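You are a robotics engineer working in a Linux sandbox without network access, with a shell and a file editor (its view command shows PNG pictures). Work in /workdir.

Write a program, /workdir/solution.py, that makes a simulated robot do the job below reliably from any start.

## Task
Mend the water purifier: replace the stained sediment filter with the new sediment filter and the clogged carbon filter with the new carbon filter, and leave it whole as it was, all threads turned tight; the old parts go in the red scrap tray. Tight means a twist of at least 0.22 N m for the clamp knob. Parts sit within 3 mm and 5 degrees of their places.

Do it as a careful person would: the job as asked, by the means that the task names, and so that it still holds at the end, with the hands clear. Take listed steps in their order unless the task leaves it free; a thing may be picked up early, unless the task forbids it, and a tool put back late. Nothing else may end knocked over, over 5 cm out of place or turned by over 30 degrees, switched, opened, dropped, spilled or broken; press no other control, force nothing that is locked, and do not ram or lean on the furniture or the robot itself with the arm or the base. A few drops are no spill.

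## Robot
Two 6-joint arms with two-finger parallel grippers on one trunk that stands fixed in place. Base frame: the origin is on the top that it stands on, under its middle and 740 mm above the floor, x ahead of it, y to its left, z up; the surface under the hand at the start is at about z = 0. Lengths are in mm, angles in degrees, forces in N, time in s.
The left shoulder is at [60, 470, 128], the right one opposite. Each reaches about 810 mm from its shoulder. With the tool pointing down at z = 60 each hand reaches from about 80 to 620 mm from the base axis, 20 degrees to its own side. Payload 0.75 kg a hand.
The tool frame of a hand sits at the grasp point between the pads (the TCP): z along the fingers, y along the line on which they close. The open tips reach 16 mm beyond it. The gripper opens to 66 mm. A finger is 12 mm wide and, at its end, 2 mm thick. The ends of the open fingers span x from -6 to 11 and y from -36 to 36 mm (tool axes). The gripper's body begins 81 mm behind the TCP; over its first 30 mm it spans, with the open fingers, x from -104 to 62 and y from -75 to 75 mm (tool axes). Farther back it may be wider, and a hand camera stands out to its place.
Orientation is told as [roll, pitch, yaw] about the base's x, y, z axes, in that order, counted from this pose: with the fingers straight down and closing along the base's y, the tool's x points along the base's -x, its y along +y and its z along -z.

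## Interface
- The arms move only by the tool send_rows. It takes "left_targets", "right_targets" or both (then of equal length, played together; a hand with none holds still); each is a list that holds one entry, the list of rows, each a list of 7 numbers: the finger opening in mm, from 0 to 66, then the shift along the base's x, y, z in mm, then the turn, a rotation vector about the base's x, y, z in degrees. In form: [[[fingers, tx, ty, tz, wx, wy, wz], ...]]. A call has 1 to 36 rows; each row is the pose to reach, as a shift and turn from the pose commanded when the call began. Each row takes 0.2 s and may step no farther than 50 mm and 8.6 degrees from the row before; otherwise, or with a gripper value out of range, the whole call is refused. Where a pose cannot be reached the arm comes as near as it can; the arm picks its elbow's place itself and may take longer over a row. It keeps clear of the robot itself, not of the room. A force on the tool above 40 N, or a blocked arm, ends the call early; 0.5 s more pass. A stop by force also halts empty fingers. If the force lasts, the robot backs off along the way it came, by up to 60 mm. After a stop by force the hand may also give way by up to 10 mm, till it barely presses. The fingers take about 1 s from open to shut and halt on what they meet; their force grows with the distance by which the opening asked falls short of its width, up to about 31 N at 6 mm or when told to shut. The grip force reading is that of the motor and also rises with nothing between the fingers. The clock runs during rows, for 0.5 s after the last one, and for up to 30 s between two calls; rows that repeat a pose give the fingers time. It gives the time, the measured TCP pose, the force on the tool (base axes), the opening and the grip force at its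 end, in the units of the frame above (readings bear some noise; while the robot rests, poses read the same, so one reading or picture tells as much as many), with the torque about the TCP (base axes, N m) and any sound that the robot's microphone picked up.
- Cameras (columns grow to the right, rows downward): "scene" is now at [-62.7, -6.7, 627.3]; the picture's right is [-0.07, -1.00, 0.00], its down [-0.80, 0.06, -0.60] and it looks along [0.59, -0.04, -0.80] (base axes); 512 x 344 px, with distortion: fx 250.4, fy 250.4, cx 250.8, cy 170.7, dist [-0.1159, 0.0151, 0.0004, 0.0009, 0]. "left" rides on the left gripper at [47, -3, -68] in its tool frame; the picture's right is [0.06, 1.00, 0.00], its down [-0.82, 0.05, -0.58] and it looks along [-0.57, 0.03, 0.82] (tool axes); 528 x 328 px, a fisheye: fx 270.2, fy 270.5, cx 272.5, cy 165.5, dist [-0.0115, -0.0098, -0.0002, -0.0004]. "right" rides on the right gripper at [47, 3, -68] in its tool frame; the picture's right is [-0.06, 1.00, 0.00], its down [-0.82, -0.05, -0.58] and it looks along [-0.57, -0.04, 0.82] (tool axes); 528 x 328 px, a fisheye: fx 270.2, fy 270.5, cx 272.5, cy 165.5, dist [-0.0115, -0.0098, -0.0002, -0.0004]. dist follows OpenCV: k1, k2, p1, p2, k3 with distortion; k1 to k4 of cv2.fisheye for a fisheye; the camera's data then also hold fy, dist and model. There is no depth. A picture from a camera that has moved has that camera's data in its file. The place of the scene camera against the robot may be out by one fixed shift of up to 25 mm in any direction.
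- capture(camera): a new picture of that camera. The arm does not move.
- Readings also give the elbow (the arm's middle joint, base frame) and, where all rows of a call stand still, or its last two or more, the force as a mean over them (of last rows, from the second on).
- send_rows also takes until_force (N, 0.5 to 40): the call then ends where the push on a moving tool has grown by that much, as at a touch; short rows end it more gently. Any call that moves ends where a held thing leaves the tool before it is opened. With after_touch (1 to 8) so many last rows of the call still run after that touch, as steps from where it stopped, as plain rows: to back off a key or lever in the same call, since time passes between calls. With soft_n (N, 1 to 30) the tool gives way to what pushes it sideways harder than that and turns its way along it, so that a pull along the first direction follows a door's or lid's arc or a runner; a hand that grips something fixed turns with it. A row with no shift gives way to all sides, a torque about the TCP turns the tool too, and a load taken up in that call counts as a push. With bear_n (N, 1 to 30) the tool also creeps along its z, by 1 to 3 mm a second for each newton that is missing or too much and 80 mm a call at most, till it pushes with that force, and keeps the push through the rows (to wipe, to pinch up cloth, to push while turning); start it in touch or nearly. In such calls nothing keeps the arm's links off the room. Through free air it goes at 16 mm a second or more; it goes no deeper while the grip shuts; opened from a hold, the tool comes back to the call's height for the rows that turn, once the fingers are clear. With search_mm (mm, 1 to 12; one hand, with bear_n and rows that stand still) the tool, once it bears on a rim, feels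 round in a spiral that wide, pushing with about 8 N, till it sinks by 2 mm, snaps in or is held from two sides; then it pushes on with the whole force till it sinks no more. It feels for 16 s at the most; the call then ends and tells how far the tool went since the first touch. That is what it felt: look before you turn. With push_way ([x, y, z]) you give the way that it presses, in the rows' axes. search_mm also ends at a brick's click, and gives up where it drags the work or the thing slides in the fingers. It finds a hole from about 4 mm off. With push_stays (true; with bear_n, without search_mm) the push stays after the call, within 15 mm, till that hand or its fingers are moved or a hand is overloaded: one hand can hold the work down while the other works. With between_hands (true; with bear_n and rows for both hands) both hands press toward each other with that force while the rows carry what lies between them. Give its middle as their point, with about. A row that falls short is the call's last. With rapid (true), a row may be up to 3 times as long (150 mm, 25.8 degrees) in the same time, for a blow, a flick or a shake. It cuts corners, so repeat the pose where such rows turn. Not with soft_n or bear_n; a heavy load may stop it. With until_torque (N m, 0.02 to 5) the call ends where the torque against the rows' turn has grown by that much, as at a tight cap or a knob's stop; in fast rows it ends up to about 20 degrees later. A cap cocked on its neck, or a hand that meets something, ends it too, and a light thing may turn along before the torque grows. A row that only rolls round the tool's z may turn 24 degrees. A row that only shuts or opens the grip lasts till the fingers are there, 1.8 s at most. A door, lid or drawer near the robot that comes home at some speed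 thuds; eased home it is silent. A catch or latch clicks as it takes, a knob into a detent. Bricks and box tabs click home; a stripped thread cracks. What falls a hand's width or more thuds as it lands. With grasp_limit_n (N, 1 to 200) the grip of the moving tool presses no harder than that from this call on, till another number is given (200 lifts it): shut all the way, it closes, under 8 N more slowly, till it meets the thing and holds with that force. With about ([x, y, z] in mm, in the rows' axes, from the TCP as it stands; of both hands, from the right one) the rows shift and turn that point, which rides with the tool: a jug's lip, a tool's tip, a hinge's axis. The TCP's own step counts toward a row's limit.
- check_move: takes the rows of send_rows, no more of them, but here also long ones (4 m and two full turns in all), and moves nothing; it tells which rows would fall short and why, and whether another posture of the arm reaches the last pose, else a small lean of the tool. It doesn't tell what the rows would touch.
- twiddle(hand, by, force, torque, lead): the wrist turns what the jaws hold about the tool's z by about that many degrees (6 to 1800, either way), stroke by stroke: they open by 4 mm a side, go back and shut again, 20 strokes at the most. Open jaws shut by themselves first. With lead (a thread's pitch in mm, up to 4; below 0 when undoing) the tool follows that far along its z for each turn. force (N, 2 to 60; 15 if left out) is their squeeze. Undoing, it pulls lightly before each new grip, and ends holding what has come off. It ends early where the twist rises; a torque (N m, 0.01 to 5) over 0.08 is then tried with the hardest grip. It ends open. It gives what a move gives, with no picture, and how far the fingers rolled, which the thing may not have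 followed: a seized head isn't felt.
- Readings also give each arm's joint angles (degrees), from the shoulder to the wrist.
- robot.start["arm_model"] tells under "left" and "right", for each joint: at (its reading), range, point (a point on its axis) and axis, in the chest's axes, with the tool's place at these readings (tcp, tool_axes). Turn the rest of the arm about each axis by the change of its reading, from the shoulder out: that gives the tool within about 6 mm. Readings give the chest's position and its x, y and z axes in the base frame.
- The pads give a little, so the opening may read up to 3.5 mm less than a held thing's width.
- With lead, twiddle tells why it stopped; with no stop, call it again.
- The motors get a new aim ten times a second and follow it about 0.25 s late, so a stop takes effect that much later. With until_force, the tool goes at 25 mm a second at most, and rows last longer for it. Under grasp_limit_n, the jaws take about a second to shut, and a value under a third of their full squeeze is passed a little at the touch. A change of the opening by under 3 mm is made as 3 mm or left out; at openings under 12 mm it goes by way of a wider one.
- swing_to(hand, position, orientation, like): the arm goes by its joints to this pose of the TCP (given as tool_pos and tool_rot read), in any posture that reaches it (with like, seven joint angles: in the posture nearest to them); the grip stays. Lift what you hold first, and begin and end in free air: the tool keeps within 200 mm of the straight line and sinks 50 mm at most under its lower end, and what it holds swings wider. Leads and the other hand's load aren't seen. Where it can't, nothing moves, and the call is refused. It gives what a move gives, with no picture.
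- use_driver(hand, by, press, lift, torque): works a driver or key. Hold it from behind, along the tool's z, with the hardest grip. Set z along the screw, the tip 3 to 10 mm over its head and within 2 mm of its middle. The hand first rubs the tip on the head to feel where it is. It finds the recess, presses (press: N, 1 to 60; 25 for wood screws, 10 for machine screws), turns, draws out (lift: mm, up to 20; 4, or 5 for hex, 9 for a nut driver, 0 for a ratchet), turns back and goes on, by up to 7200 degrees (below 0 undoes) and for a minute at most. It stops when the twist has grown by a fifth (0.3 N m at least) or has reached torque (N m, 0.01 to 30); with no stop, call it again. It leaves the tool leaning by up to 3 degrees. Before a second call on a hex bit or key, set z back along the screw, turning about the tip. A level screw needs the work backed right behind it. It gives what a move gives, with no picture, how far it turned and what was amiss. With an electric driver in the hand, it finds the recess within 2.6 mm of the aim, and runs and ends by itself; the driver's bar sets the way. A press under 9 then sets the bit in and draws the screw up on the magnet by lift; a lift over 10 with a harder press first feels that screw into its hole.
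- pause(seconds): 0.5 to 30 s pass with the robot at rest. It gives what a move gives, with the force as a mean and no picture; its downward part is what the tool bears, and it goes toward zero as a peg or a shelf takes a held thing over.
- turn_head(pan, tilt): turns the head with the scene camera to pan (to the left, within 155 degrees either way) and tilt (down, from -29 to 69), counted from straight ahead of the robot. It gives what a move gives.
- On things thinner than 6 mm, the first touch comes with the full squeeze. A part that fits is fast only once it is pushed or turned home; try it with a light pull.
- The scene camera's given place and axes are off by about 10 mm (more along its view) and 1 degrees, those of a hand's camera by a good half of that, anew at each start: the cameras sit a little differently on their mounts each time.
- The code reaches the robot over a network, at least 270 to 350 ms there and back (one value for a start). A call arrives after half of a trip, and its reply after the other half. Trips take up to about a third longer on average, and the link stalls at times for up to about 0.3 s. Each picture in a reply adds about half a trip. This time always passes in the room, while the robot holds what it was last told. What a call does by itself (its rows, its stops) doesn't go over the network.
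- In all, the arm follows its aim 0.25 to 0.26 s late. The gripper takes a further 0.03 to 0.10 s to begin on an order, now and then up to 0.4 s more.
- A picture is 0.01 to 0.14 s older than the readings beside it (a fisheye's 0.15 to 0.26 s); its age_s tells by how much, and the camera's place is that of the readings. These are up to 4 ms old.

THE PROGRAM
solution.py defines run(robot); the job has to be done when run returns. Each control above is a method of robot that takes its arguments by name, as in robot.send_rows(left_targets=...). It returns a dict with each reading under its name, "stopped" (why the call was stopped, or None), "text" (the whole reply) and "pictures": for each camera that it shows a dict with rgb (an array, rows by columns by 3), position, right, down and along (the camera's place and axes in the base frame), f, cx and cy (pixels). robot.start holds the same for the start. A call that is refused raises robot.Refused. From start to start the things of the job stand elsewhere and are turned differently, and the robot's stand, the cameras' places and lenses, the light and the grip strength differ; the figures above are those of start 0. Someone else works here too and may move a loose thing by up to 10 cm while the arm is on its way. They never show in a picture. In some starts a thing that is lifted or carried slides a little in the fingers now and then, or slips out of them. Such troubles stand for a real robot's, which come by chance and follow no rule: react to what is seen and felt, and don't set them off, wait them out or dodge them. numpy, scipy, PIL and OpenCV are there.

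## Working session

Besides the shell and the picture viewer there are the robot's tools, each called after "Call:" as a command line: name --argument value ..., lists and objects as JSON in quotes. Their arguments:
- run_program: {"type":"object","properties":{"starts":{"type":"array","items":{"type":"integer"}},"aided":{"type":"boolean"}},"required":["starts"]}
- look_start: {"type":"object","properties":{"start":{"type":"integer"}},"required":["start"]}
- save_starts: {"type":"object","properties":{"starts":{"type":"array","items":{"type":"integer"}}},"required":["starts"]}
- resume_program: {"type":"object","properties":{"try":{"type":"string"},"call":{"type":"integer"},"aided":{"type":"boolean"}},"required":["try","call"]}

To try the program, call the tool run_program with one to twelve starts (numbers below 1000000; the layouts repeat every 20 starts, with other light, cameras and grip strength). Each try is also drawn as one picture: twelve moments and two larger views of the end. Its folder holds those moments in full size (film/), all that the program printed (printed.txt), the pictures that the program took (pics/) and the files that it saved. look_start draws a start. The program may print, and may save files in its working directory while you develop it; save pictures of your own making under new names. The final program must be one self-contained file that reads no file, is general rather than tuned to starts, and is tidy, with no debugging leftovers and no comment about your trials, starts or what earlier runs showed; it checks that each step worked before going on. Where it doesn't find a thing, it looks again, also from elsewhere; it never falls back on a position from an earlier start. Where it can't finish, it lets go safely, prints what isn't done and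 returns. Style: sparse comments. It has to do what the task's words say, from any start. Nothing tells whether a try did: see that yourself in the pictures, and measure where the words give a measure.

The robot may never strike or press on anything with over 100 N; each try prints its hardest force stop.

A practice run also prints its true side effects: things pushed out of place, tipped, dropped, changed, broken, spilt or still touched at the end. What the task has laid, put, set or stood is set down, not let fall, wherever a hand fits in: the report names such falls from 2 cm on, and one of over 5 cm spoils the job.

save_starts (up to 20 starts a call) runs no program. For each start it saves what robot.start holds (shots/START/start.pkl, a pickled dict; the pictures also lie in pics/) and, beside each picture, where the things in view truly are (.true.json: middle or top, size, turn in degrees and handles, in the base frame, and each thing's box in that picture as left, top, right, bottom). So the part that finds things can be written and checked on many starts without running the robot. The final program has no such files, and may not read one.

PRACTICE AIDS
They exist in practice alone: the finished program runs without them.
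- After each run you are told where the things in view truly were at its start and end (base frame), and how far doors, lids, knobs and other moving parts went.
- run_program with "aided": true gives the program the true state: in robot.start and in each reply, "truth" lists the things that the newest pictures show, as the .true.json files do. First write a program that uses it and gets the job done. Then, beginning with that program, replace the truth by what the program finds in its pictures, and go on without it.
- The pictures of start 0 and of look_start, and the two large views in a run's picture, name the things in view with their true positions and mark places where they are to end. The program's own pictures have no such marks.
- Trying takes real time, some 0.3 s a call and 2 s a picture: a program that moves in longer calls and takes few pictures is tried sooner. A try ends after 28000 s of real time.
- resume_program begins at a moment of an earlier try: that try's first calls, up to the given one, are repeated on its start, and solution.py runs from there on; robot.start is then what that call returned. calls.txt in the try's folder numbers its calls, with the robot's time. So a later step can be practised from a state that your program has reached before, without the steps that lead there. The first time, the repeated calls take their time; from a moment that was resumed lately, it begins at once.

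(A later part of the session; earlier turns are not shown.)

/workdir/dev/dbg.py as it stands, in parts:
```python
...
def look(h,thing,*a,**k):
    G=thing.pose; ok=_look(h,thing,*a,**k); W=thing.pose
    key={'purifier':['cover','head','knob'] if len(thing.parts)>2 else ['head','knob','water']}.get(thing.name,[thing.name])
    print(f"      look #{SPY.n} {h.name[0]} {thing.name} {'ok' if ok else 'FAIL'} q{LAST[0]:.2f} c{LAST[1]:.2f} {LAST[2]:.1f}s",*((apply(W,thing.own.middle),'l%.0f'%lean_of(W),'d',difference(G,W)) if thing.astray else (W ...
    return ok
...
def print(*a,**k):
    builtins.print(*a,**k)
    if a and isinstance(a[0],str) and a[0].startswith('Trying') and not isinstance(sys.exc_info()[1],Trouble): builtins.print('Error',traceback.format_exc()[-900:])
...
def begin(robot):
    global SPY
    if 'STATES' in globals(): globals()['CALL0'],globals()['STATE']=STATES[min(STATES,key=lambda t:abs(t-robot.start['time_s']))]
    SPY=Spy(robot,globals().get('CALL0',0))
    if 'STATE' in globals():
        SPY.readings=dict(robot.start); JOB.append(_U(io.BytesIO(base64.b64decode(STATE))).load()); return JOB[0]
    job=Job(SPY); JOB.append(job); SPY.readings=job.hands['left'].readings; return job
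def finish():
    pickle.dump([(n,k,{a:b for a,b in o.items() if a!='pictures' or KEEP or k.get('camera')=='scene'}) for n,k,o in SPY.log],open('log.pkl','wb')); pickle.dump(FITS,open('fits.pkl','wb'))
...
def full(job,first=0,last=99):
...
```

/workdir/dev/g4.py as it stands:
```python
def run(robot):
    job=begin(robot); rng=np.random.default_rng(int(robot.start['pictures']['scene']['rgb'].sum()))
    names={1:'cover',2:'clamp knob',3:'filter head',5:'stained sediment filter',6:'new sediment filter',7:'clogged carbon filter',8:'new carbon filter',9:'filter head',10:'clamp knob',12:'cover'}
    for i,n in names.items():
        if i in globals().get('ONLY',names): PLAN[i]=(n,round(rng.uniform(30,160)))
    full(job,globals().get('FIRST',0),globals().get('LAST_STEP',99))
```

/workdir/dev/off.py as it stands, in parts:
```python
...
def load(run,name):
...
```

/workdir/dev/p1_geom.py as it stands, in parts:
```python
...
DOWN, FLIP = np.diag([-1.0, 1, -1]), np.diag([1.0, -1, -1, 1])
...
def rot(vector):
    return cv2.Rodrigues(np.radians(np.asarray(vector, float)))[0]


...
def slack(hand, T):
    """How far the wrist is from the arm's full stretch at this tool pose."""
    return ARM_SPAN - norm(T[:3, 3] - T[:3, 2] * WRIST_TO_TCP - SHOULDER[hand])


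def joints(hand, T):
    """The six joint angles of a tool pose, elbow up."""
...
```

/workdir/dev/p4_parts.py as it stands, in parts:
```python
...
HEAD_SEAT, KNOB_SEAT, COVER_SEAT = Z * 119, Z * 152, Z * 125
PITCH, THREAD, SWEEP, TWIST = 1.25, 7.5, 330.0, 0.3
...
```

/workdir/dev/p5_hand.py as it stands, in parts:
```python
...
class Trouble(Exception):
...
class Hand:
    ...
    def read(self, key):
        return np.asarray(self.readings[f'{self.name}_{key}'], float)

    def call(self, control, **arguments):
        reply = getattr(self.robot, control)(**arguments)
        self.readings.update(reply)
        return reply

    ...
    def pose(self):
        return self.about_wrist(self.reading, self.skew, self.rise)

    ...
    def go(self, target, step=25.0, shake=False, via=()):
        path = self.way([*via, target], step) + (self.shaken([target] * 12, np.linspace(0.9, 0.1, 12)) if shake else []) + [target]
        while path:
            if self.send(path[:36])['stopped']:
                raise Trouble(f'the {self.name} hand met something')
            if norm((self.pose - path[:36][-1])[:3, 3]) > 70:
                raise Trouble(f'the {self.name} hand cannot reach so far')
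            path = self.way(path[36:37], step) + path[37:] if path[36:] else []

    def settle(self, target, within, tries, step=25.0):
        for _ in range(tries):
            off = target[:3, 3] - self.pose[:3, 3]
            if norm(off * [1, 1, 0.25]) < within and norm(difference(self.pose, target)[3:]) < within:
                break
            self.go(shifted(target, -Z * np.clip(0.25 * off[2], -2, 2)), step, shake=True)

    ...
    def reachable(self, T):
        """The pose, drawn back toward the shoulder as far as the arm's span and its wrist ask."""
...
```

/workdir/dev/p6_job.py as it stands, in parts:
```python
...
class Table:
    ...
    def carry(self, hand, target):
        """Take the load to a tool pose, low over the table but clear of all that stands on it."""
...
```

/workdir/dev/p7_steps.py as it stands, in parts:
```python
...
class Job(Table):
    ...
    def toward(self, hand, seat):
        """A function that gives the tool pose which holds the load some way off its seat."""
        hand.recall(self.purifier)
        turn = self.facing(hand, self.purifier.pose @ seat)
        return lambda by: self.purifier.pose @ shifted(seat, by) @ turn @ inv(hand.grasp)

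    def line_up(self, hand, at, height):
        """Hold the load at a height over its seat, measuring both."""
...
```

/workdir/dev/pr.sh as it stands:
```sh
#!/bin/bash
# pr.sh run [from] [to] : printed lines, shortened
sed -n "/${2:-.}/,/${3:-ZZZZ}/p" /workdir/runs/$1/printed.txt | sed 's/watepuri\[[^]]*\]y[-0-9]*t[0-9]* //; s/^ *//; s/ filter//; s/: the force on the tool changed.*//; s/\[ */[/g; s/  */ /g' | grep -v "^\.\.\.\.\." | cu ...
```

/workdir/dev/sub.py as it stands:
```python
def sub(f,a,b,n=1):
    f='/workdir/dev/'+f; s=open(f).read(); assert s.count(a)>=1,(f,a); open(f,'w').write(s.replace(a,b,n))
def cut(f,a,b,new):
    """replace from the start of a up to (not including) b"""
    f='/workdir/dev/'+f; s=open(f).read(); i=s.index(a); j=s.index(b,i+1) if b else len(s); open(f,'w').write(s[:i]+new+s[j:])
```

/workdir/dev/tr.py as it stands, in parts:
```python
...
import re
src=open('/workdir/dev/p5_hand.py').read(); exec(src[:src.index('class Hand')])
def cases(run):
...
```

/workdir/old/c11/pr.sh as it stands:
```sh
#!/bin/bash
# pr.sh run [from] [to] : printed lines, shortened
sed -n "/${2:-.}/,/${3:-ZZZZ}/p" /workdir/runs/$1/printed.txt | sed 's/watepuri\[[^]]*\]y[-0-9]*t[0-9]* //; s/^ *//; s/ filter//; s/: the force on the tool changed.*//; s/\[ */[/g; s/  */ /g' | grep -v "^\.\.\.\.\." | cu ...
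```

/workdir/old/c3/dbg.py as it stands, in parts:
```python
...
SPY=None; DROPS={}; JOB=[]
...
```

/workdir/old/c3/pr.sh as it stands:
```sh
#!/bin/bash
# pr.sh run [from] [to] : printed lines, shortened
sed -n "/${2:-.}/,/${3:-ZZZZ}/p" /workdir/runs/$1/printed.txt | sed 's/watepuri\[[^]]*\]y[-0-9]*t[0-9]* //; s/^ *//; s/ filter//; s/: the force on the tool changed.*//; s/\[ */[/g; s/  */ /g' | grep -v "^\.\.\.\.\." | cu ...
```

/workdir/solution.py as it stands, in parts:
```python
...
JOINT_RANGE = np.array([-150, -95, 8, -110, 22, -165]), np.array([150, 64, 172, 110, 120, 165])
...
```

```bash
cd /workdir; cat /tmp/surv.txt; python3 - <<'E'
import pickle,numpy as np
np.set_printoptions(precision=1,suppress=True,linewidth=200)
L=pickle.load(open('runs/085_start115/log.pkl','rb'))
for i in range(346,360):
    n,k,o=L[i]
    if n=='send_rows':
        r=np.array(k['left_targets'][0]); print(i+1,len(r),r[-1],np.array(o['left_tool_pos']),np.array(o['left_tool_rot']),np.array(o['left_joint angles']),o['left_contact_force'],o['left_elbow']); print('    ',[l for l in o['text'].split('\n') if ':' not in l[:25] or 'reach' in l or 'stop' in l])
E
ls runs/085_start115/pics | sed -n '100,175p' | grep png | tr '\n' ' '
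```

```text
347 6 [ 0.  0.  0. 24.  0.  0. -0.] [230.8 -76.4  27.2] [   0.2   34.9 -164.7] [ 84.   56.8   0.   43.1 -34.5  87.  -76.8] [-0.6, 1.5, -3.2] [90.0, 188.0, 243.1]
     ["left joints allow a turn about the tool's z of: [90.0, -250.0]"]
349 36 [  0.   95.4  81.9 187.5 -35.9  32.5 157.8] [329.9 -10.4 224. ] [-18.5  12.4 -11.2] [ 52.9  56.    0.    1.2  24.7 116.9  56.1] [-5.1, 6.0, -8.9] [230.0, 245.0, 247.0]
     ["left joints allow a turn about the tool's z of: [220.0, -120.0]"]
350 13 [ 0.  22.2 40.3 -9.1  7.9 28.7 38.1] [358.1  27.  232.9] [-0.4 34.8 36. ] [ 43.9  57.3   0.    1.2  40.9 120.5 101.7] [-1.8, 0.9, 0.8] [265.1, 272.8, 240.0]
     ["left joints allow a turn about the tool's z of: [260.0, -90.0]"]
352 17 [  0.   -8.7  -3.1 -29.   -1.3   2.    1.3] [358.2  27.4 231.7] [-0.1 34.8 36.2] [ 43.8  57.4   0.    1.3  40.9 120.6 101.8] [0.4, 0.7, 1.5] [265.1, 272.8, 240.0]
     ["left joints allow a turn about the tool's z of: [250.0, -90.0]"]
353 17 [  0.   -8.8  -3.5 -27.8  -1.5   1.8   1.3] [358.6  27.3 230.7] [ 0.  34.9 36.3] [ 43.8  57.4   0.    1.4  40.9 120.6 101.8] [-0.9, -0.3, 1.0] [266.1, 272.8, 239.1]
     ["left joints allow a turn about the tool's z of: [250.0, -90.0]"]
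355 17 [  0.   -8.6  -4.2 -27.2  -2.3   2.9   1.1] [358.   22.7 213.4] [ 2.5 36.6 37.4] [ 43.8  59.6   0.    1.4  42.5 120.4 102.1] [-1.4, 2.1, -2.3] [268.2, 270.0, 228.0]
     ["left joints allow a turn about the tool's z of: [270.0, -70.0]", 'stops so far: 1', 'stopped in row 17 (left hand): the arm was blocked; the commanded pose is now the measured one']
356 7 [ 0.  0. -0. 30.  0. -0.  0.] [358.6  22.5 211.6] [ 3.7 36.6 38.3] [ 43.8  55.9   0.    9.5  41.1 117.7  99.7] [-0.1, 0.0, -4.7] [263.0, 275.0, 246.9]
     ['left hand out of reach, approached as far as the arm can: row 2 (row 2: the arm is stretched; short by 3.0 mm and 0.0 degrees)', "left joints allow a turn about the tool's z of: [270.0, -80.0]", 'stops so far: 1']
357 30 [   0.  -346.8  199.7 -158.4   -5.1    2.1 -141. ] [358.6  39.4 168.3] [ -7.8  14.3 -27.6] [ 50.4  61.3   0.    0.9  16.  127.   32.4] [-5.7, 7.3, -1.4] [245.9, 245.1, 219.9]
     ["left joints allow a turn about the tool's z of: [0.0, 0.0]", 'stops so far: 2, the hardest at 41 N', 'stopped in row 16 (left hand): the force on the tool passed its limit at 41 N (the readings are from after the stop); the commanded pose is now the measured one']
358 7 [ 0.  0.  0. 30.  0.  0.  0.] [357.1  42.2 176. ] [ -7.4  15.1 -27.2] [ 50.4  55.4   0.   11.4  15.3 123.3  31.4] [0.5, -0.4, -0.8] [239.0, 254.1, 248.9]
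     ['left hand out of reach, approached as far as the arm can: row 4 (row 4: the arm is stretched; short by 8.0 mm and 0.0 degrees)', "left joints allow a turn about the tool's z of: [200.0, -140.0]", 'stops so far: 2, the hardest at 41 N']
359 25 [   0.  -345.3  180.  -122.8   23.5    4.3  -80.4] [ 13.1 225.3  65.2] [  -3.5   35.4 -106.6] [100.8  12.9   0.  113.9   0.1  88.8  -4.8] [1.4, 5.8, -0.6] [36.9, 347.0, 407.0]
     ["left joints allow a turn about the tool's z of: [170.0, -180.0]", 'stops so far: 2, the hardest at 41 N']
183_left.png 188_right.png 190_right.png 195_right.png 198_right.png 203_right.png 205_right.png 211_right.png 214_scene.png 216_left.png 218_left.png 221_left.png 225_left.png 227_left.png 231_left.png 235_left.png 238_left.png 241_left.png 245_left.png 249_scene.png 251_right.png 253_right.png 258_right.png 263_right.png 265_right.png 271_right.png 275_scene.png 277_left.png 279_left.png 282_left.png 287_left.png 291_left.png 294_left.png 297_left.png 302_left.png 305_scene.png 307_scene.png 310_left.png 
```

```bash
cd /workdir; cat /tmp/surv.txt; python3 - <<'E'
import pickle,numpy as np,glob
np.set_printoptions(precision=1,suppress=True,linewidth=200)
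S=pickle.load(open('shots/0/start.pkl','rb'))
for j in S['arm_model']['left']['joints'] if 'joints' in S['arm_model']['left'] else S['arm_model']['left']: print(j)
Q=[]
for f in sorted(glob.glob('runs/08[15]*/log.pkl')+glob.glob('runs/079*/log.pkl')):
    L=pickle.load(open(f,'rb'))
    for i,(n,k,o) in enumerate(L):
        if n=='send_rows':
            h='left' if 'left_targets' in k else 'right'; q=o[h+'_joint angles']
            Q.append((q[5],q[6],q[3],o[h+'_tool_pos'][2],f.split('/')[1],i+1,o[h+'_gripper_width']))
Q.sort(reverse=True)
print(len(Q))
for q in Q[:40]: print(q)
E
```

```text
at
range
point
axis
slides
tcp
tool_axes
9401
(127.0, 32.4, 0.9, 168.3, '085_start115', 357, 32.4)
(124.8, 0.6, 36.2, 385.6, '081_start113', 487, 65.9)
(124.3, 0.7, 35.9, 378.0, '081_start113', 553, 65.9)
(123.3, 31.4, 11.4, 176.0, '085_start115', 358, 32.4)
(122.3, 1.0, 38.7, 382.6, '081_start113', 551, 65.9)
(121.8, -0.2, 38.9, 374.5, '081_start113', 489, 65.9)
(120.6, 101.8, 1.4, 230.7, '085_start115', 353, 32.4)
(120.6, 101.8, 1.3, 231.7, '085_start115', 352, 32.4)
(120.5, 101.7, 1.2, 232.9, '085_start115', 350, 32.4)
(120.4, 102.1, 1.4, 213.4, '085_start115', 355, 32.4)
(119.9, -3.3, 15.0, 216.6, '079_start99', 101, 53.7)
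(119.3, -6.3, 16.2, 259.9, '079_start106', 26, 32.8)
(118.8, 8.4, 15.7, 226.0, '081_start117', 103, 54.3)
(118.6, -14.7, 17.4, 265.6, '085_start121', 25, 32.8)
(118.3, 1.3, 43.8, 335.6, '081_start107', 122, 65.9)
(118.3, 0.5, 35.0, 305.2, '085_start119', 6, 66.0)
(118.2, -32.1, 15.8, 269.9, '081_start108', 26, 32.9)
(118.0, 0.7, 43.1, 334.3, '081_start107', 124, 65.9)
(117.9, 4.6, 14.5, 225.1, '081_start116', 104, 53.4)
(117.7, 99.7, 9.5, 211.6, '085_start115', 356, 32.4)
(117.7, 7.9, 15.7, 216.2, '079_start97', 107, 54.3)
(117.7, -2.3, 15.7, 211.9, '081_start118', 117, 39.6)
(117.7, -17.2, 17.0, 265.2, '081_start112', 28, 32.8)
(117.6, 3.9, 16.3, 224.9, '079_start96', 101, 54.0)
(117.6, -2.5, 15.7, 215.6, '079_start98', 124, 39.4)
(117.5, 0.3, 35.3, 272.4, '085_start121', 107, 65.5)
(117.4, 0.2, 37.6, 302.8, '081_start112', 6, 66.0)
(117.3, -4.4, 18.6, 217.6, '085_start119', 101, 54.1)
(117.0, -2.4, 15.6, 264.3, '085_start110', 27, 32.8)
(116.9, 56.1, 1.2, 224.0, '085_start115', 349, 32.4)
(116.8, 8.8, 12.0, 258.9, '081_start115', 708, 32.4)
(116.5, 9.4, 25.9, 214.6, '081_start118', 105, 53.8)
(116.4, -4.4, 18.3, 218.2, '081_start115', 162, 53.7)
(116.2, -80.1, 15.7, 237.0, '081_start115', 116, 54.0)
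(116.0, 2.6, 29.7, 261.7, '085_start121', 270, 60.5)
(115.9, 0.0, 39.7, 303.0, '081_start117', 6, 66.1)
(115.5, 8.4, 15.2, 264.4, '081_start115', 640, 32.7)
(115.5, 0.4, 36.3, 303.7, '085_start121', 6, 65.9)
(115.4, 24.1, 25.4, 211.4, '079_start98', 112, 54.3)
(115.4, -0.1, 15.1, 221.3, '085_start115', 100, 53.7)
```

```bash
cd /workdir; python3 - <<'E'
import pickle,numpy as np,glob
np.set_printoptions(precision=1,suppress=True,linewidth=200)
S=pickle.load(open('shots/0/start.pkl','rb'))
print(S['arm_model']['left']['range'])
L=pickle.load(open('runs/085_start115/log.pkl','rb'))
for i in (351,354,356):
    n,k,o=L[i]; print(np.array(k['left_targets'][0])[:, 1:]); print(o['text'])
E
ps -eo pid,etime,time,rss,cmd --sort=-time | head -4
```

```text
[[-175.0, 175.0], [-104.0, 70.0], [0.0, 0.0], [2.0, 178.0], [-175.0, 175.0], [-105.0, 126.0], [-175.0, 175.0]]
[[ -1.8  -0.6  -5.9  -0.3   0.4   0.3]
 [ -4.3  -1.6 -14.5  -0.6   1.    0.6]
 [ -6.9  -2.5 -23.2  -1.    1.6   1. ]
 [ -8.7  -3.1 -29.   -1.3   2.    1.3]
 [  4.4  -1.3 -34.7  -1.6   0.5   2.2]
 [-20.6  -4.5 -23.8  -0.9   3.3   0.5]
 [  2.3  -1.6 -33.8  -1.6   0.8   2. ]
 [-18.5  -4.2 -24.7  -1.    3.1   0.6]
 [  0.2  -1.9 -32.9  -1.5   1.    1.9]
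 [-16.4  -4.  -25.7  -1.    2.8   0.8]
 [ -1.9  -2.2 -31.9  -1.4   1.2   1.7]
 [-14.3  -3.8 -26.6  -1.1   2.6   0.9]
 [ -4.   -2.5 -31.   -1.4   1.5   1.6]
 [-12.2  -3.6 -27.5  -1.2   2.4   1. ]
 [ -6.2  -2.8 -30.1  -1.3   1.7   1.5]
 [-10.1  -3.3 -28.4  -1.2   2.1   1.2]
 [ -8.7  -3.1 -29.   -1.3   2.    1.3]]
time_s: 989.7
left_tool_pos: [358.2, 27.4, 231.7]
left_tool_rot: [-0.1, 34.8, 36.2]
left_contact_force: [0.4, 0.7, 1.5]
left_torque: [-0.04, -0.08, -0.01]
left_gripper_width: 32.4
left_grasp_force: 32.6
left_joint angles: [43.8, 57.4, 0.0, 1.3, 40.9, 120.6, 101.8]
left_elbow: [265.1, 272.8, 240.0]
right_tool_pos: [250.3, -403.6, 308.3]
right_tool_rot: [-0.9, -0.4, 20.5]
right_contact_force: [0.4, -0.1, -0.1]
right_torque: [-0.01, 0.02, 0.0]
right_gripper_width: 64.0
right_grasp_force: 0.1
right_joint angles: [20.2, -27.8, 0.0, 101.0, -1.0, 106.4, -0.6]
right_elbow: [-21.8, -500.1, 420.9]
left joints allow a turn about the tool's z of: [250.0, -90.0]
chest position: [-0.0, 0.1, 128.1]
chest axes: [[1.0, 0.0, 0.0], [0.0, 1.0, 0.0], [0.0, 0.0, 1.0]]
head pan, tilt: [-0.1, 62.1]
[[ -1.7  -0.8  -5.5  -0.5   0.6   0.2]
 [ -4.3  -2.1 -13.6  -1.2   1.5   0.6]
 [ -6.9  -3.3 -21.7  -1.9   2.3   0.9]
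 [ -8.6  -4.2 -27.2  -2.3   2.9   1.1]
 [  4.4  -2.3 -32.9  -2.7   1.5   2. ]
 [-20.6  -5.5 -21.9  -2.    4.3   0.3]
 [  2.3  -2.7 -32.   -2.6   1.7   1.9]
 [-18.5  -5.3 -22.8  -2.1   4.    0.5]
 [  0.2  -3.  -31.1  -2.6   1.9   1.7]
 [-16.4  -5.1 -23.7  -2.1   3.8   0.6]
 [ -1.9  -3.3 -30.1  -2.5   2.2   1.6]
 [-14.3  -4.9 -24.7  -2.2   3.6   0.8]
 [ -4.   -3.6 -29.2  -2.5   2.4   1.5]
 [-12.2  -4.6 -25.6  -2.2   3.3   0.9]
 [ -6.1  -3.9 -28.3  -2.4   2.6   1.3]
 [-10.1  -4.4 -26.5  -2.3   3.1   1. ]
 [ -8.6  -4.2 -27.2  -2.3   2.9   1.1]]
time_s: 999.6
left_tool_pos: [358.0, 22.7, 213.4]
left_tool_rot: [2.5, 36.6, 37.4]
left_contact_force: [-1.4, 2.1, -2.3]
left_torque: [-0.06, 0.01, -0.01]
left_gripper_width: 32.4
left_grasp_force: 33.0
left_joint angles: [43.8, 59.6, 0.0, 1.4, 42.5, 120.4, 102.1]
left_elbow: [268.2, 270.0, 228.0]
right_tool_pos: [250.3, -403.6, 308.3]
right_tool_rot: [-1.0, -0.4, 20.5]
right_contact_force: [-0.4, -0.5, 1.0]
right_torque: [0.01, 0.01, 0.01]
right_gripper_width: 64.0
right_grasp_force: 0.0
right_joint angles: [20.2, -27.8, 0.0, 101.0, -1.0, 106.4, -0.6]
right_elbow: [-21.8, -500.1, 420.9]
left joints allow a turn about the tool's z of: [270.0, -70.0]
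chest position: [-0.0, 0.1, 128.1]
chest axes: [[1.0, 0.0, 0.0], [0.0, 1.0, 0.0], [0.0, 0.0, 1.0]]
head pan, tilt: [-0.1, 62.1]
stops so far: 1
stopped in row 17 (left hand): the arm was blocked; the commanded pose is now the measured one
[[  -6.    10.     0.8   -0.1   -0.8   -1.2]
 [  -7.4   15.4    0.9   -0.5   -2.8   -4.4]
 [ -13.1   27.     1.    -0.8   -4.8   -7.8]
 [ -19.2   39.1   -7.6   -1.2   -6.8  -11.4]
 [ -25.1   50.7  -21.1   -1.4   -8.7  -15. ]
 [ -31.6   62.9  -30.2   -1.7  -10.6  -18.9]
 [ -39.4   76.8  -29.9   -1.9  -12.7  -23.5]
 [ -48.1   91.1  -29.6   -2.1  -14.7  -28.5]
 [ -57.6  105.7  -30.8   -2.3  -16.6  -33.9]
 [ -67.4  119.1  -46.7   -2.4  -18.3  -39.2]
 [ -78.8  133.   -64.2   -2.5  -19.9  -45.3]
 [ -90.8  145.5  -86.9   -2.6  -21.2  -51.3]
 [-104.4  157.7 -103.7   -2.6  -22.2  -57.8]
 [-119.4  169.  -106.1   -2.6  -22.9  -64.7]
 [-135.5  178.6 -105.    -2.5  -23.2  -71.6]
 [-152.3  186.6 -105.7   -2.5  -23.1  -78.6]
 [-169.8  193.  -106.1   -2.5  -22.5  -85.4]
 [-187.2  197.7 -113.8   -2.5  -21.6  -91.9]
 [-203.6  200.9 -135.5   -2.5  -20.4  -97.8]
 [-219.4  203.  -156.2   -2.6  -18.9 -103.2]
 [-236.   204.4 -163.9   -2.7  -17.1 -108.7]
 [-252.4  205.  -164.7   -2.9  -15.1 -114. ]
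 [-268.   205.  -165.2   -3.1  -12.9 -118.9]
 [-282.8  204.5 -165.8   -3.4  -10.5 -123.3]
 [-296.8  203.8 -166.3   -3.6   -8.1 -127.4]
 [-310.1  202.9 -166.8   -4.    -5.7 -131.2]
 [-322.8  201.9 -167.4   -4.3   -3.2 -134.7]
 [-335.   200.8 -165.3   -4.7   -0.6 -137.9]
 [-346.8  199.7 -158.4   -5.1    2.1 -141. ]
 [-346.8  199.7 -158.4   -5.1    2.1 -141. ]]
time_s: 1006.1
left_tool_pos: [358.6, 39.4, 168.3]
left_tool_rot: [-7.8, 14.3, -27.6]
left_contact_force: [-5.7, 7.3, -1.4]
left_torque: [0.09, 0.07, -0.07]
left_gripper_width: 32.4
left_grasp_force: 32.9
left_joint angles: [50.4, 61.3, 0.0, 0.9, 16.0, 127.0, 32.4]
left_elbow: [245.9, 245.1, 219.9]
right_tool_pos: [250.3, -403.6, 308.3]
right_tool_rot: [-1.0, -0.4, 20.5]
right_contact_force: [0.3, -0.5, 0.4]
right_torque: [-0.01, -0.04, -0.02]
right_gripper_width: 64.0
right_grasp_force: 0.1
right_joint angles: [20.2, -27.8, 0.0, 101.0, -1.0, 106.4, -0.6]
right_elbow: [-21.8, -500.1, 420.9]
left joints allow a turn about the tool's z of: [0.0, 0.0]
chest position: [-0.0, 0.1, 128.1]
chest axes: [[1.0, 0.0, 0.0001], [0.0, 1.0, 0.0], [-0.0001, 0.0, 1.0]]
head pan, tilt: [-0.1, 62.1]
stops so far: 2, the hardest at 41 N
stopped in row 16 (left hand): the force on the tool passed its limit at 41 N (the readings are from after the stop); the commanded pose is now the measured one
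  PID     ELAPSED     TIME   RSS CMD
```

```bash
cd /workdir; cat /tmp/surv.txt; python3 - <<'E'
import pickle,numpy as np,glob
np.set_printoptions(precision=1,suppress=True,linewidth=200)
for f in sorted(glob.glob('runs/08[15]*/log.pkl')+glob.glob('runs/07[5-9]*/log.pkl')):
    L=pickle.load(open(f,'rb')); Q=[]
    for i,(n,k,o) in enumerate(L):
        if n=='send_rows':
            h='left' if 'left_targets' in k else 'right'; q=o[h+'_joint angles']
            if q[3]<13 or 'out of reach' in o['text']: Q.append('%d:%.0f%s'%(i+1,q[3],'*'*('out of reach' in o['text'])))
    print(f.split('/')[1],' '.join(Q)[:200])
E
```

```text
075_start76 33:15* 114:14*
075_start85 32:14* 123:11 442:14*
075_start86 27:15* 44:14*
075_start87 28:15* 44:13*
075_start88 247:14*
075_start89 
075_start90 27:14* 147:15*
076_start77 
077_start77 
078_start91 26:16* 679:14*
078_start92 26:18* 284:15* 487:16* 688:16*
078_start93 25:13* 611:14*
078_start94 154:13*
079_start103 112:16*
079_start104 30:18*
079_start105 27:15* 113:16* 412:18* 413:16*
079_start106 26:16*
079_start107 30:17*
079_start95 106:16*
079_start96 26:15*
079_start97 32:17* 107:16*
079_start98 27:12* 124:16* 228:15*
079_start99 26:15*
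081_start107 28:14*
081_start108 253:17*
081_start109 
081_start110 
081_start111 26:16*
081_start112 28:17* 224:18*
081_start113 
081_start114 220:14*
081_start115 116:16* 514:17* 579:16* 640:15* 708:12* 775:18*
081_start116 36:15*
081_start117 28:13*
081_start118 117:16* 222:17*
085_start110 27:16* 148:17*
085_start111 26:14*
085_start115 100:15* 349:1 350:1 352:1 353:1 355:1 356:10* 357:1 358:11*
085_start119 
085_start120 27:18*
085_start121 229:16*
085_start122 25:15*
085_start123 28:13* 130:15*
085_start124 27:14*
085_start125 31:19* 107:15* 119:15* 402:16*
```

```bash
cd /workdir; cat /tmp/surv.txt; python3 - <<'E'
import pickle,numpy as np,glob
for f in sorted(glob.glob('/workdir/dev/p[01]_*.py')): exec(open(f).read())
np.set_printoptions(precision=1,suppress=True,linewidth=200)
L=pickle.load(open('runs/085_start115/log.pkl','rb'))
o=L[347][2] if 'left_tool_pos' in L[347][2] else L[346][2]
T0=pose(o['left_tool_pos'],Rotation.from_euler('xyz',o['left_tool_rot'],degrees=True).as_matrix()@DOWN)
for r in L[348][1]['left_targets'][0]:
    T=pose(T0[:3,3]+r[1:4],rot(r[4:])@T0[:3,:3]); print(T[:3,3],'slack %.1f'%slack('left',T),joints('left',T))
E
```

```text
[230.2 -74.6  43. ] slack 23.3 [-84.1  55.2  43.1  34.4  88.3  77.6]
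[229.6 -72.9  59. ] slack 22.7 [-84.1  53.8  42.7  34.4  89.8  78.6]
[229.  -71.1  75.2] slack 21.7 [-84.1  52.6  42.   34.4  91.4  79.7]
[228.4 -69.2  91.8] slack 20.1 [-84.2  51.5  40.8  34.5  93.3  80.9]
[227.8 -67.4 108.8] slack 18.1 [-84.2  50.6  39.3  34.6  95.3  82.2]
[227.2 -65.4 126.4] slack 15.4 [-84.3  50.   37.1  34.7  97.6  83.8]
[226.5 -63.4 144.6] slack 12.1 [-84.3  49.7  34.2  35.  100.3  85.6]
[227.3 -62.5 156.3] slack 9.7 [-84.   49.7  31.7  34.7 102.   85.5]
[230.7 -63.4 156.6] slack 9.5 [-83.3  49.5  31.5  33.2 101.4  81.8]
[234.3 -64.4 157.4] slack 9.0 [-82.5  49.3  31.   31.5 101.   77.9]
[238.  -65.4 158.9] slack 8.4 [-81.6  49.3  30.3  29.8 100.7  74.1]
[242.  -66.5 161.8] slack 7.2 [-80.7  49.4  28.8  28.1 100.8  70.3]
[245.  -64.3 164.6] slack 9.1 [-79.7  47.7  31.1  26.1  99.4  65.4]
[248.  -61.7 169.2] slack 10.7 [-78.7  46.   32.8  24.1  98.3  60.7]
[251.2 -59.1 173.7] slack 12.3 [-77.7  44.4  34.3  22.   97.3  55.9]
[254.4 -56.3 175.5] slack 15.0 [-76.6  42.7  36.7  19.8  95.7  50.7]
[257.8 -53.4 177. ] slack 17.8 [-75.4  41.1  39.1  17.5  94.   45.6]
[261.3 -50.5 178.4] slack 20.7 [-74.2  39.5  41.2  15.2  92.4  40.4]
[264.9 -47.5 179.7] slack 23.5 [-73.   38.1  43.2  12.8  90.9  35.3]
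[268.6 -44.4 181. ] slack 26.4 [-71.6  36.7  45.1  10.4  89.4  30.2]
[272.4 -41.2 182. ] slack 29.2 [-70.3  35.5  46.9   7.9  88.   25.2]
[276.2 -38.  183. ] slack 32.0 [-68.9  34.4  48.6   5.4  86.8  20.2]
[280.  -34.8 183.9] slack 34.7 [-67.5  33.3  50.2   2.8  85.6  15.3]
[283.9 -31.5 184.6] slack 37.3 [-66.1  32.4  51.6   0.3  84.5  10.4]
[287.8 -28.2 185.2] slack 39.8 [-64.6  31.6  53.   -2.2  83.5   5.6]
[291.6 -24.9 186. ] slack 42.0 [-63.2  30.9  54.1  -4.7  82.8   0.9]
[295.5 -21.7 188.6] slack 43.2 [-61.8  30.4  54.7  -7.2  82.6  -3.8]
[299.2 -18.4 194.9] slack 42.4 [-60.4  30.   54.3  -9.6  83.3  -8.6]
[303.  -15.2 199.9] slack 42.0 [-59.1  29.8  54.1 -11.9  83.8 -13.3]
[306.6 -12.  202.7] slack 42.4 [-57.8  29.5  54.3 -14.2  84.  -17.9]
[310.2  -8.9 204.4] slack 43.0 [-56.5  29.3  54.7 -16.3  84.2 -22.3]
[313.6  -5.8 207.7] slack 42.7 [-55.3  29.3  54.5 -18.4  84.7 -26.8]
[317.   -2.9 210.8] slack 42.3 [-54.1  29.2  54.3 -20.3  85.4 -31.2]
[320.2  -0.  212.7] slack 42.2 [-53.   29.3  54.2 -22.2  85.9 -35.5]
[323.3   2.8 214. ] slack 42.3 [-51.9  29.3  54.3 -23.9  86.3 -39.5]
[326.2   5.5 214.7] slack 42.5 [-50.9  29.4  54.4 -25.6  86.7 -43.5]
```

```bash
cd /workdir; cat /tmp/surv.txt; cat mk.sh; python3 - <<'E'
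exec(open('dev/sub.py').read())
sub('p5_hand.py',"""                raise Trouble(f'the {self.name} hand met something')
            if norm""","""                raise Trouble(f'the {self.name} hand met something')
            self.unlock()
            if norm""")
sub('p5_hand.py',"""    def settle(self""","""    def unlock(self):
        \"\"\"At full stretch the elbow may snap through and lock. Bend it the right way again.\"\"\"
        angles, T = self.read('joint angles'), self.reachable(self.reading)
        if angles[3] < JOINT_RANGE[0][2]:
            angles[3] = 40
            self.call('swing_to', hand=self.name, position=T[:3, 3].tolist(), orientation=self.read('tool_rot').tolist(), like=angles.tolist())
            self.aim = T[:3, :3]

    def settle(self""")
E
ls runs/085_start115/ck_*; (echo "ONLY=[]; LAST_STEP=10; FIRST=10"; cat dev/g4.py) > dev/g13.py; ./mk.sh g13 085_start115 recovered_321; grep -c . solution.py
```

```text
#!/bin/bash
# mk.sh script [run checkpoint-name]
cd /workdir; cat dev/p[0-9]_*.py dev/dbg.py > solution.py
if [ -n "$2" ]; then f=$(ls runs/$2/ck_$3_*.pkl | tail -1); n=${f##*_}; n=${n%.pkl}; echo "CALL0=$n" >> solution.py; echo "STATE='$(base64 -w0 $f)'" >> solution.py; echo "resume runs/$2 call $n"; fi
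cat dev/$1.py >> solution.py; python3 -m py_compile solution.py
runs/085_start115/ck_recovered_321.pkl
runs/085_start115/ck_recovered_372.pkl
runs/085_start115/ck_s0_13.pkl
runs/085_start115/ck_s10_394.pkl
runs/085_start115/ck_s11_465.pkl
runs/085_start115/ck_s12_511.pkl
runs/085_start115/ck_s1_37.pkl
runs/085_start115/ck_s2_99.pkl
runs/085_start115/ck_s3_121.pkl
runs/085_start115/ck_s4_126.pkl
runs/085_start115/ck_s5_175.pkl
runs/085_start115/ck_s6_207.pkl
runs/085_start115/ck_s7_231.pkl
runs/085_start115/ck_s8_259.pkl
runs/085_start115/ck_s9_309.pkl
runs/085_start115/ck_trouble_315.pkl
runs/085_start115/ck_trouble_355.pkl
runs/085_start115/ck_trouble_357.pkl
resume runs/085_start115 call 
1765ls: cannot access 'runs/085_start115/ck_recovered_321_*.pkl': No such file or directory
  File "solution.py", line 2067
    CALL0=
          ^
SyntaxError: invalid syntax
```

```bash
cd /workdir; cp runs/085_start115/ck_recovered_321.pkl runs/085_start115/ck_rx_321.pkl; ./mk.sh g13 085_start115 rx; cat /tmp/surv.txt
```

```text
resume runs/085_start115 call 321
```

Call:
resume_program --try "runs/085_start115" --call 321 --aided true

```text
start 115: the program crashed; ended at 898 s after 0 calls; force stops 0; side effects: none; picture: runs/086_start115/film.png
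truly, at the start (base frame, mm): water purifier middle [329.0, 0.0, 83.0], turned -116.0 degrees; new sediment filter middle [395.0, 278.0, 54.0], turned -104.0 degrees; new carbon filter middle [378.0, 208.0, 54.0], turned -104.0 degrees; membrane filter middle [359.0, -26.0, 76.0], turned -116.0 degrees; purifier cover middle [341.0, 25.0, 164.0], turned -116.0 degrees; stained sediment filter middle [324.0, 76.0, 76.0], turned -116.0 degrees; clogged carbon filter middle [291.0, 8.0, 76.0], turned -116.0 degrees; scrap top [382.0, -377.0, 4.0], turned -83.0 degrees; purple spares tray middle [386.0, 243.0, 7.0], turned -104.0 degrees; purifier leaflet middle [597.0, -116.0, 133.0], turned -85.0 degrees; red scrap tray middle [382.0, -377.0, 15.0], turned -83.0 degrees
truly, at the end (base frame, mm): water purifier middle [329.0, 0.0, 83.0], turned -116.0 degrees; new sediment filter middle [324.0, 76.0, 76.0], turned -109.0 degrees; new carbon filter middle [291.0, 8.0, 76.0], turned -124.0 degrees; membrane filter middle [359.0, -26.0, 76.0], turned -116.0 degrees; filter head middle [341.0, 25.0, 136.0], turned -117.0 degrees; purifier cover middle [20.0, -232.0, 39.0], turned -77.0 degrees; clamp knob middle [245.0, -71.0, 11.0], turned 177.0 degrees; stained sediment filter middle [410.0, -340.0, 54.0], turned -175.0 degrees; clogged carbon filter middle [360.0, -407.0, 54.0], turned -172.0 degrees; scrap top [382.0, -377.0, 4.0], turned -83.0 degrees; purple spares tray middle [386.0, 243.0, 7.0], turned -104.0 degrees; red scrap tray middle [382.0, -377.0, 15.0], turned -83.0 degrees; purifier leaflet middle [597.0, -116.0, 133.0], turned -85.0 degrees
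Traceback (most recent call last):
  File "solution.py", line 2071, in run
    job=begin(robot); rng=np.random.default_rng(int(robot.start['pictures']['scene']['rgb'].sum()))
                                                    ~~~~~~~~~~~~~~~~~~~~~~~^^^^^^^^^
KeyError: 'scene'
```

```bash
cd /workdir; cat > dev/g13.py <<'E'
def run(robot):
    job=begin(robot); full(job,10,10)
E
./mk.sh g13 085_start115 rx; cat /tmp/surv.txt
```

```text
resume runs/085_start115 call 321
202 cases 2072s
purifier run 102 share [0.55 0.59 0.62 0.8 ] tint [0.66 0.68 0.8  0.88] wrong []
purifier shot 100 share [0.51 0.58 0.61 0.79] tint [0.69 0.7  0.76 0.87] wrong []
scrap run 102 share [0.59 0.68 0.76 0.94] tint [0.72 0.76 0.86 0.97] wrong []
scrap shot 100 share [0.62 0.7  0.74 0.93] tint [0.81 0.82 0.89 0.97] wrong [(15, 35.17, 0.97, 0.89), (209, 45.2, 0.79, 0.82)]
spares run 102 share [0.54 0.56 0.61 0.72] tint [0.35 0.4  0.46 0.6 ] wrong []
spares shot 100 share [0.54 0.54 0.6  0.73] tint [0.26 0.39 0.47 0.59] wrong []
sediment run 102 share [0.68 0.71 0.76 0.84] tint [0.75 0.81 0.87 0.94] wrong []
sediment shot 100 share [0.67 0.71 0.77 0.83] tint [0.73 0.78 0.84 0.93] wrong []
carbon run 102 share [0.71 0.75 0.78 0.89] tint [0.69 0.77 0.78 0.78] wrong []
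carbon shot 100 share [0.72 0.75 0.79 0.88] tint [0.75 0.78 0.78 0.78] wrong []
```

Call:
resume_program --try "runs/085_start115" --call 321 --aided true

```text
start 115: the program ran to its end; ended at 1030 s after 47 calls; force stops 0; side effects: none; picture: runs/087_start115/film.png
truly, at the start (base frame, mm): water purifier middle [329.0, 0.0, 83.0], turned -116.0 degrees; new sediment filter middle [395.0, 278.0, 54.0], turned -104.0 degrees; new carbon filter middle [378.0, 208.0, 54.0], turned -104.0 degrees; membrane filter middle [359.0, -26.0, 76.0], turned -116.0 degrees; purifier cover middle [341.0, 25.0, 164.0], turned -116.0 degrees; stained sediment filter middle [324.0, 76.0, 76.0], turned -116.0 degrees; clogged carbon filter middle [291.0, 8.0, 76.0], turned -116.0 degrees; scrap top [382.0, -377.0, 4.0], turned -83.0 degrees; purple spares tray middle [386.0, 243.0, 7.0], turned -104.0 degrees; purifier leaflet middle [597.0, -116.0, 133.0], turned -85.0 degrees; red scrap tray middle [382.0, -377.0, 15.0], turned -83.0 degrees
truly, at the end (base frame, mm): water purifier middle [329.0, 0.0, 83.0], turned -116.0 degrees; new sediment filter middle [324.0, 76.0, 76.0], turned -109.0 degrees; new carbon filter middle [291.0, 8.0, 76.0], turned -124.0 degrees; membrane filter middle [359.0, -26.0, 76.0], turned -116.0 degrees; filter head middle [341.0, 25.0, 136.0], turned -117.0 degrees; purifier cover middle [20.0, -232.0, 39.0], turned -77.0 degrees; clamp knob middle [341.0, 25.0, 170.0], turned 12.0 degrees; stained sediment filter middle [410.0, -340.0, 54.0], turned -175.0 degrees; clogged carbon filter middle [360.0, -407.0, 54.0], turned -172.0 degrees; scrap top [382.0, -377.0, 4.0], turned -83.0 degrees; red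 scrap tray middle [382.0, -377.0, 15.0], turned -83.0 degrees; purple spares tray middle [386.0, 243.0, 7.0], turned -104.0 degrees; blue shorts middle [511.0, 478.0, 34.0], its own corners (two of the hem, then the upper outer ends) [[521.0, 524.0, 1.0], [392.0, 515.0, 1.0], [393.0, 411.0, 6.0], [541.0, 385.0, 2.0]], the middle of its top edge [435.0, 458.0, 1.0], 18% lying open
................................................................................................................................................................................................................................................................................................................................................................................................................................................................................................................................................................................................................................................................................................................................................................................................................................................................................................................................................................................................................................................................................................................................................................................................................................................................................................................................................................................................................................................................................................................................................................................................................................................................................................................................................................................................................................................................................................................................................................................................................................................................................................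...................................................................................................................................................................................................................................................................................................................................................................................................................................................................................................
```

```bash
cd /workdir; W=190 dev/pr.sh 087_start115 | grep -v '^$' | tail -22; python3 - <<'E'
import pickle,numpy as np
np.set_printoptions(precision=1,suppress=True,linewidth=200)
L=pickle.load(open('runs/087_start115/log.pkl','rb'))
for i in range(24,len(L)):
    n,k,o=L[i]
    if n!='capture': print(i+322,n,np.array(o['left_tool_pos']),np.array(o['left_tool_rot']),np.array(o['left_joint angles']))
E
```

```text
choose left clamp knob cost 36 spin -82 lean 36 0.7s
look #334 l clamp knob ok q0.89 c0.96 0.6s [245.1 -75.3] y120.0 d [-6.8 -0.6] skew [1.5 0.7] rise -0.3 clamknob[245, -71, 11]y177t0
look #337 l clamp knob ok q0.87 c0.98 0.4s [243.5 -72.6] y120.0 d [-1.6 2.7] skew [1.1 0.9] rise 1.6 clamknob[245, -71, 11]y177t0
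look #340 l clamp knob ok q0.86 c0.94 0.4s [243.2 -71.4] y120.0 d [-0.3 1.2] skew [1.1 1.2] rise 1.5 clamknob[245, -71, 11]y177t0
look #344 l clamp knob ok q0.91 c1.00 0.3s [242.7 -69.5] y120.0 d [-0.5 1.9] skew [1.1 1.6] rise 1.3 clamknob[245, -71, 11]y177t0
close_in #344 t963 left [232.3 -72.9 16.6] z [32.5 9. -46.3] q6 -75.4 F [0.1 0.2 0. ] Tz -0.04 w 54.0
seize #345 t966 left [232.3 -72.9 16.6] z [32.5 9. -46.3] q6 -75.4 F [-0.2 0. -0.6] Tz -0.04 w 32.4
lift #346 t968 left [232.6 -71.4 30.3] z [32.4 10.1 -46.1] q6 -77.3 F [-0.8 3.6 -3.3] Tz -0.03 w 32.4
inspect #347 clamp knob ok [0.3 -0.2 19.9] axis [35.3 -0.4] at [244. -67.7 14.5] y120.2 clamknob[247, -69, 25]y171t2
carry #349 t980 left [352.3 41.4 203.7] z [-27.8 -21.6 -45.2] q6 83.7 F [-7.4 8. -3.5] Tz -0.04 w 32.4
look #350 l purifier ok q0.98 c1.00 1.9s [346.5 22.5] y-111.8 d [3.5 -11. ] skew [1.8 -0.4] rise -2.3 filthead[341, 25, 136]y-117t0 clamknob[343, 29, 199]y11t2
inspect #353 clamp knob ok [-0.1 0. 19.4] axis [36.2 -1. ] at [347.3 23.9 170.4] y-36.7 clamknob[342, 26, 182]y12t2
look #353 l purifier ok q0.96 c1.00 0.6s [348.6 20.7] y-111.9 d [2.1 -1.8] skew [1.9 -1. ] rise -1.9 filthead[341, 25, 136]y-117t0 clamknob[342, 26, 182]y12t2
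inspect #356 clamp knob ok [0.2 0.2 20.1] axis [34.7 -1.5] at [348.1 18.2 176.1] y-36.9 clamknob[342, 22, 188]y12t2
look #356 l purifier ok q0.91 c1.00 0.5s [348.4 21.7] y-111.9 d [-0.2 1. ] skew [2.1 -1. ] rise -1.5 filthead[341, 25, 136]y-117t0 clamknob[342, 22, 188]y12t2
inspect #359 clamp knob ok [-0.2 0.5 19.1] axis [36.6 -2.2] at [348.2 23.4 174.9] y-37.0 clamknob[341, 26, 186]y11t1
look #359 l purifier ok q0.97 c1.00 0.4s [348.3 21.8] y-111.9 d [-0.1 0.2] skew [2. -0.8] rise -1.4 filthead[341, 25, 136]y-117t0 clamknob[341, 26, 186]y11t1
inspect #362 clamp knob ok [0.2 0.3 20. ] axis [34.9 -1.6] at [347.6 22.7 170.7] y-36.8 clamknob[341, 26, 182]y12t3
look #362 l purifier ok q0.95 c1.00 0.5s [348.7 21.4] y-111.9 d [0.4 -0.4] skew [1.9 -1. ] rise -1.7 filthead[341, 25, 136]y-117t0 clamknob[341, 26, 182]y12t3
bear -0.9 #363 t1019 left [358.1 29.8 173.8] z [-27.8 -24.3 -43.8] q6 81.8 F [7. -6.2 3.4] Tz -0.08 w 32.4
== s10 done at call 364, t=1021
ALL DONE
346 send_rows [230.  -76.3  26.3] [  -0.4   35.  -165.3] [ 84.1  57.1   0.   42.7 -34.6  87.4 -77.3]
348 send_rows [327.1   0.5 226.5] [-23.4  12.3 -10.3] [51.3 34.   0.  44.1 25.4 94.4 47.1]
349 send_rows [353.3  31.9 209.7] [-4.3 39.7 34.7] [42.2 36.8  0.  47.4 40.2 98.6 83.7]
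351 send_rows [355.1  28.7 196. ] [ 0.2 40.2 38.5] [ 42.4  39.8   0.   44.8  40.3 100.2  86.5]
352 send_rows [352.6  28.3 192.1] [ 0.4 39.8 38.2] [42.7 39.6  0.  45.7 39.8 99.8 85.9]
354 send_rows [352.4  27.5 194.8] [-0.4 41.2 37.5] [42.4 39.5  0.  46.  41.2 99.6 85.3]
355 send_rows [352.8  24.3 198. ] [-0.9 41.  37.4] [42.6 39.9  0.  44.5 41.2 99.8 86.1]
357 send_rows [352.7  27.4 192.3] [-0.5 39.6 37.8] [42.8 39.1  0.  46.6 39.7 98.8 85.5]
358 send_rows [351.4  28.1 196.5] [-1.  39.4 37. ] [42.9 38.8  0.  46.2 39.6 99.3 85.4]
360 send_rows [351.9  25.5 200.4] [-2.8 41.8 35.7] [42.3 38.7  0.  46.6 42.  98.7 84.2]
361 send_rows [352.5  28.5 192.2] [-1.9 42.  36.8] [42.  38.3  0.  49.1 42.  97.6 83.4]
363 send_rows [352.8  27.9 180.1] [-2.2 42.1 37. ] [42.  38.   0.  52.  41.9 95.2 81.8]
364 send_rows [353.   28.1 179.9] [-2.4 41.9 36.7] [42.  37.9  0.  52.  41.8 95.2 81.6]
365 send_rows [353.   28.1 179.9] [-2.4 41.9 36.7] [42.  37.9  0.  52.  41.8 95.2 81.6]
366 send_rows [367.2  41.8 212.4] [-3.2 41.7 35.4] [ 39.9  39.2   0.   43.5  42.2 102.   83.9]
367 send_rows [367.7  41.9 228.6] [-3.1 41.7 35.4] [ 39.9  40.3   0.   38.3  42.9 105.1  86.8]
368 send_rows [247.5 393.4 309.5] [ -2.2   0.2 -19.8] [ 20.  -27.2   0.  100.4   2.3 107.    0.8]
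```

```bash
cd /workdir; cp runs/085_start115/ck_trouble_355.pkl runs/085_start115/ck_ry_349.pkl; cat > dev/g14.py <<'E'
def run(robot):
    job=begin(robot); h=job.hands['left']
    def q(): print(h.read('joint angles'),h.read('tool_pos'),h.read('tool_rot'),SPY.last['time_s'])
    try:
        q(); h.unlock(); q(); print(SPY.last['text'])
        at=job.toward(h,pose(KNOB_SEAT+Z*THREAD)); job.carry(h,at(Z*30)); q(); h.look(job.purifier,25,10,6); job.line_up(h,at,15); q()
    finally: finish()
E
./mk.sh g14 085_start115 ry
```

```text
resume runs/085_start115 call 349
```

Call:
resume_program --try "runs/085_start115" --call 349 --aided true

```text
start 115: the program ran to its end; ended at 1033 s after 24 calls; force stops 0; side effects: wp knob is still touched; picture: runs/088_start115/film.png
truly, at the start (base frame, mm): water purifier middle [329.0, 0.0, 83.0], turned -116.0 degrees; new sediment filter middle [395.0, 278.0, 54.0], turned -104.0 degrees; new carbon filter middle [378.0, 208.0, 54.0], turned -104.0 degrees; membrane filter middle [359.0, -26.0, 76.0], turned -116.0 degrees; purifier cover middle [341.0, 25.0, 164.0], turned -116.0 degrees; stained sediment filter middle [324.0, 76.0, 76.0], turned -116.0 degrees; clogged carbon filter middle [291.0, 8.0, 76.0], turned -116.0 degrees; scrap top [382.0, -377.0, 4.0], turned -83.0 degrees; purple spares tray middle [386.0, 243.0, 7.0], turned -104.0 degrees; purifier leaflet middle [597.0, -116.0, 133.0], turned -85.0 degrees; red scrap tray middle [382.0, -377.0, 15.0], turned -83.0 degrees
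truly, at the end (base frame, mm): water purifier middle [329.0, 0.0, 83.0], turned -116.0 degrees; new sediment filter middle [324.0, 76.0, 76.0], turned -109.0 degrees; new carbon filter middle [291.0, 8.0, 76.0], turned -124.0 degrees; membrane filter middle [359.0, -26.0, 76.0], turned -116.0 degrees; filter head middle [341.0, 25.0, 136.0], turned -117.0 degrees; purifier cover middle [20.0, -232.0, 39.0], turned -77.0 degrees; clamp knob middle [351.0, 22.0, 176.0], turned 7.0 degrees; stained sediment filter middle [410.0, -340.0, 54.0], turned -175.0 degrees; clogged carbon filter middle [360.0, -407.0, 54.0], turned -172.0 degrees; scrap top [382.0, -377.0, 4.0], turned -83.0 degrees; purple spares tray middle [386.0, 243.0, 7.0], turned -104.0 degrees; purifier leaflet middle [597.0, -116.0, 133.0], turned -85.0 degrees; red scrap tray middle [382.0, -377.0, 15.0], turned -83.0 degrees
 13.2 -11.1] 981.3
time_s: 981.3
left_tool_pos: [329.2, -8.1, 219.3]
left_tool_rot: [-17.5, 13.2, -11.1]
left_contact_force: [-0.9, 1.1, 1.0]
left_torque: [-0.06, 0.04, 0.06]
left_gripper_width: 32.4
left_grasp_force: 33.0
left_joint angles: [52.9, 56.4, 0.0, 1.2, 24.7, 117.7, 56.2]
left_elbow: [231.1, 244.4, 244.1]
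right_tool_pos: [250.4, -403.6, 308.3]
right_tool_rot: [-0.9, -0.4, 20.5]
right_contact_force: [-0.1, -0.5, -0.3]
right_torque: [-0.03, -0.02, -0.04]
right_gripper_width: 64.0
right_grasp_force: 0.1
right_joint angles: [20.2, -27.8, 0.0, 101.0, -1.0, 106.4, -0.6]
right_elbow: [-22.0, -499.9, 421.0]
chest position: [-0.0, 0.1, 128.1]
chest axes: [[1.0, 0.0, 0.0], [0.0, 1.0, 0.0], [0.0, 0.0, 1.0]]
head pan, tilt: [-0.1, 62.1]
    carry #352 t986 left [356.4  22.5 204.4] z [-28.  -17.4 -46.8] q6 101.3 F [-1.2  2.   1.3] Tz 0.04 w 32.4
[ 44.5  60.    0.    1.2  43.1 120.5 101.3] [351.6  19.  212.2] [ 2.1 37.2 35.5] 986.0
      look #353 l purifier ok q0.99 c1.00 2.1s [346.5  19.9] y-112.3 d [ 0.1 -0.4] skew [ 1.9 -0.6] rise -3.4 watepuri[329, 0, 83]y-116t0 filthead[341, 25, 136]y-117t0 clamknob[342, 21, 196]y6t1
      inspect #358 clamp knob ok [-3.1  0.3 21.2] axis [34.5 -0.6] at [357.7  18.7 165. ] y-39.3 clamknob[352, 22, 176]y8t4
      look #358 l purifier ok q0.95 c1.00 0.5s [346.4  18.3] y-112.4 d [-0.1 -1.6] skew [ 1.7 -0.7] rise -3.9 watepuri[329, 0, 83]y-116t0 filthead[341, 25, 136]y-117t0 clamknob[352, 22, 176]y8t4
      inspect #363 clamp knob ok [-3.   0.3 21.6] axis [33.7 -0.6] at [355.   17.3 164.7] y-39.7 clamknob[350, 22, 176]y7t4
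      look #363 l purifier ok q0.98 c1.00 0.6s [346.2  18.4] y-112.3 d [-0.3  0.1] skew [ 1.6 -0.7] rise -3.8 watepuri[329, 0, 83]y-116t0 filthead[341, 25, 136]y-117t0 clamknob[350, 22, 176]y7t4
      inspect #368 clamp knob ok [-2.9  0.3 21.7] axis [33.4 -0.6] at [355.7  17.6 164.6] y-39.6 clamknob[351, 22, 176]y7t4
      look #368 l purifier ok q0.97 c1.00 0.4s [346.   18.3] y-112.3 d [-0.2 -0. ] skew [ 1.6 -0.6] rise -3.7 watepuri[329, 0, 83]y-116t0 filthead[341, 25, 136]y-117t0 clamknob[351, 22, 176]y7t4
      inspect #373 clamp knob ok [-2.9  0.3 21.7] axis [33.3 -0.6] at [356.   17.4 165.1] y-39.4 clamknob[351, 22, 176]y7t3
      look #373 l purifier ok q0.97 c1.00 0.5s [346.4  18.6] y-112.3 d [0.4 0.3] skew [ 1.7 -0.7] rise -3.6 watepuri[329, 0, 83]y-116t0 filthead[341, 25, 136]y-117t0 clamknob[351, 22, 176]y7t3
[ 43.9  62.    0.    1.3  42.3 120.2 101.4] [360.6  20.1 191.7] [ 4.6 36.9 38.2] 1032.7
```

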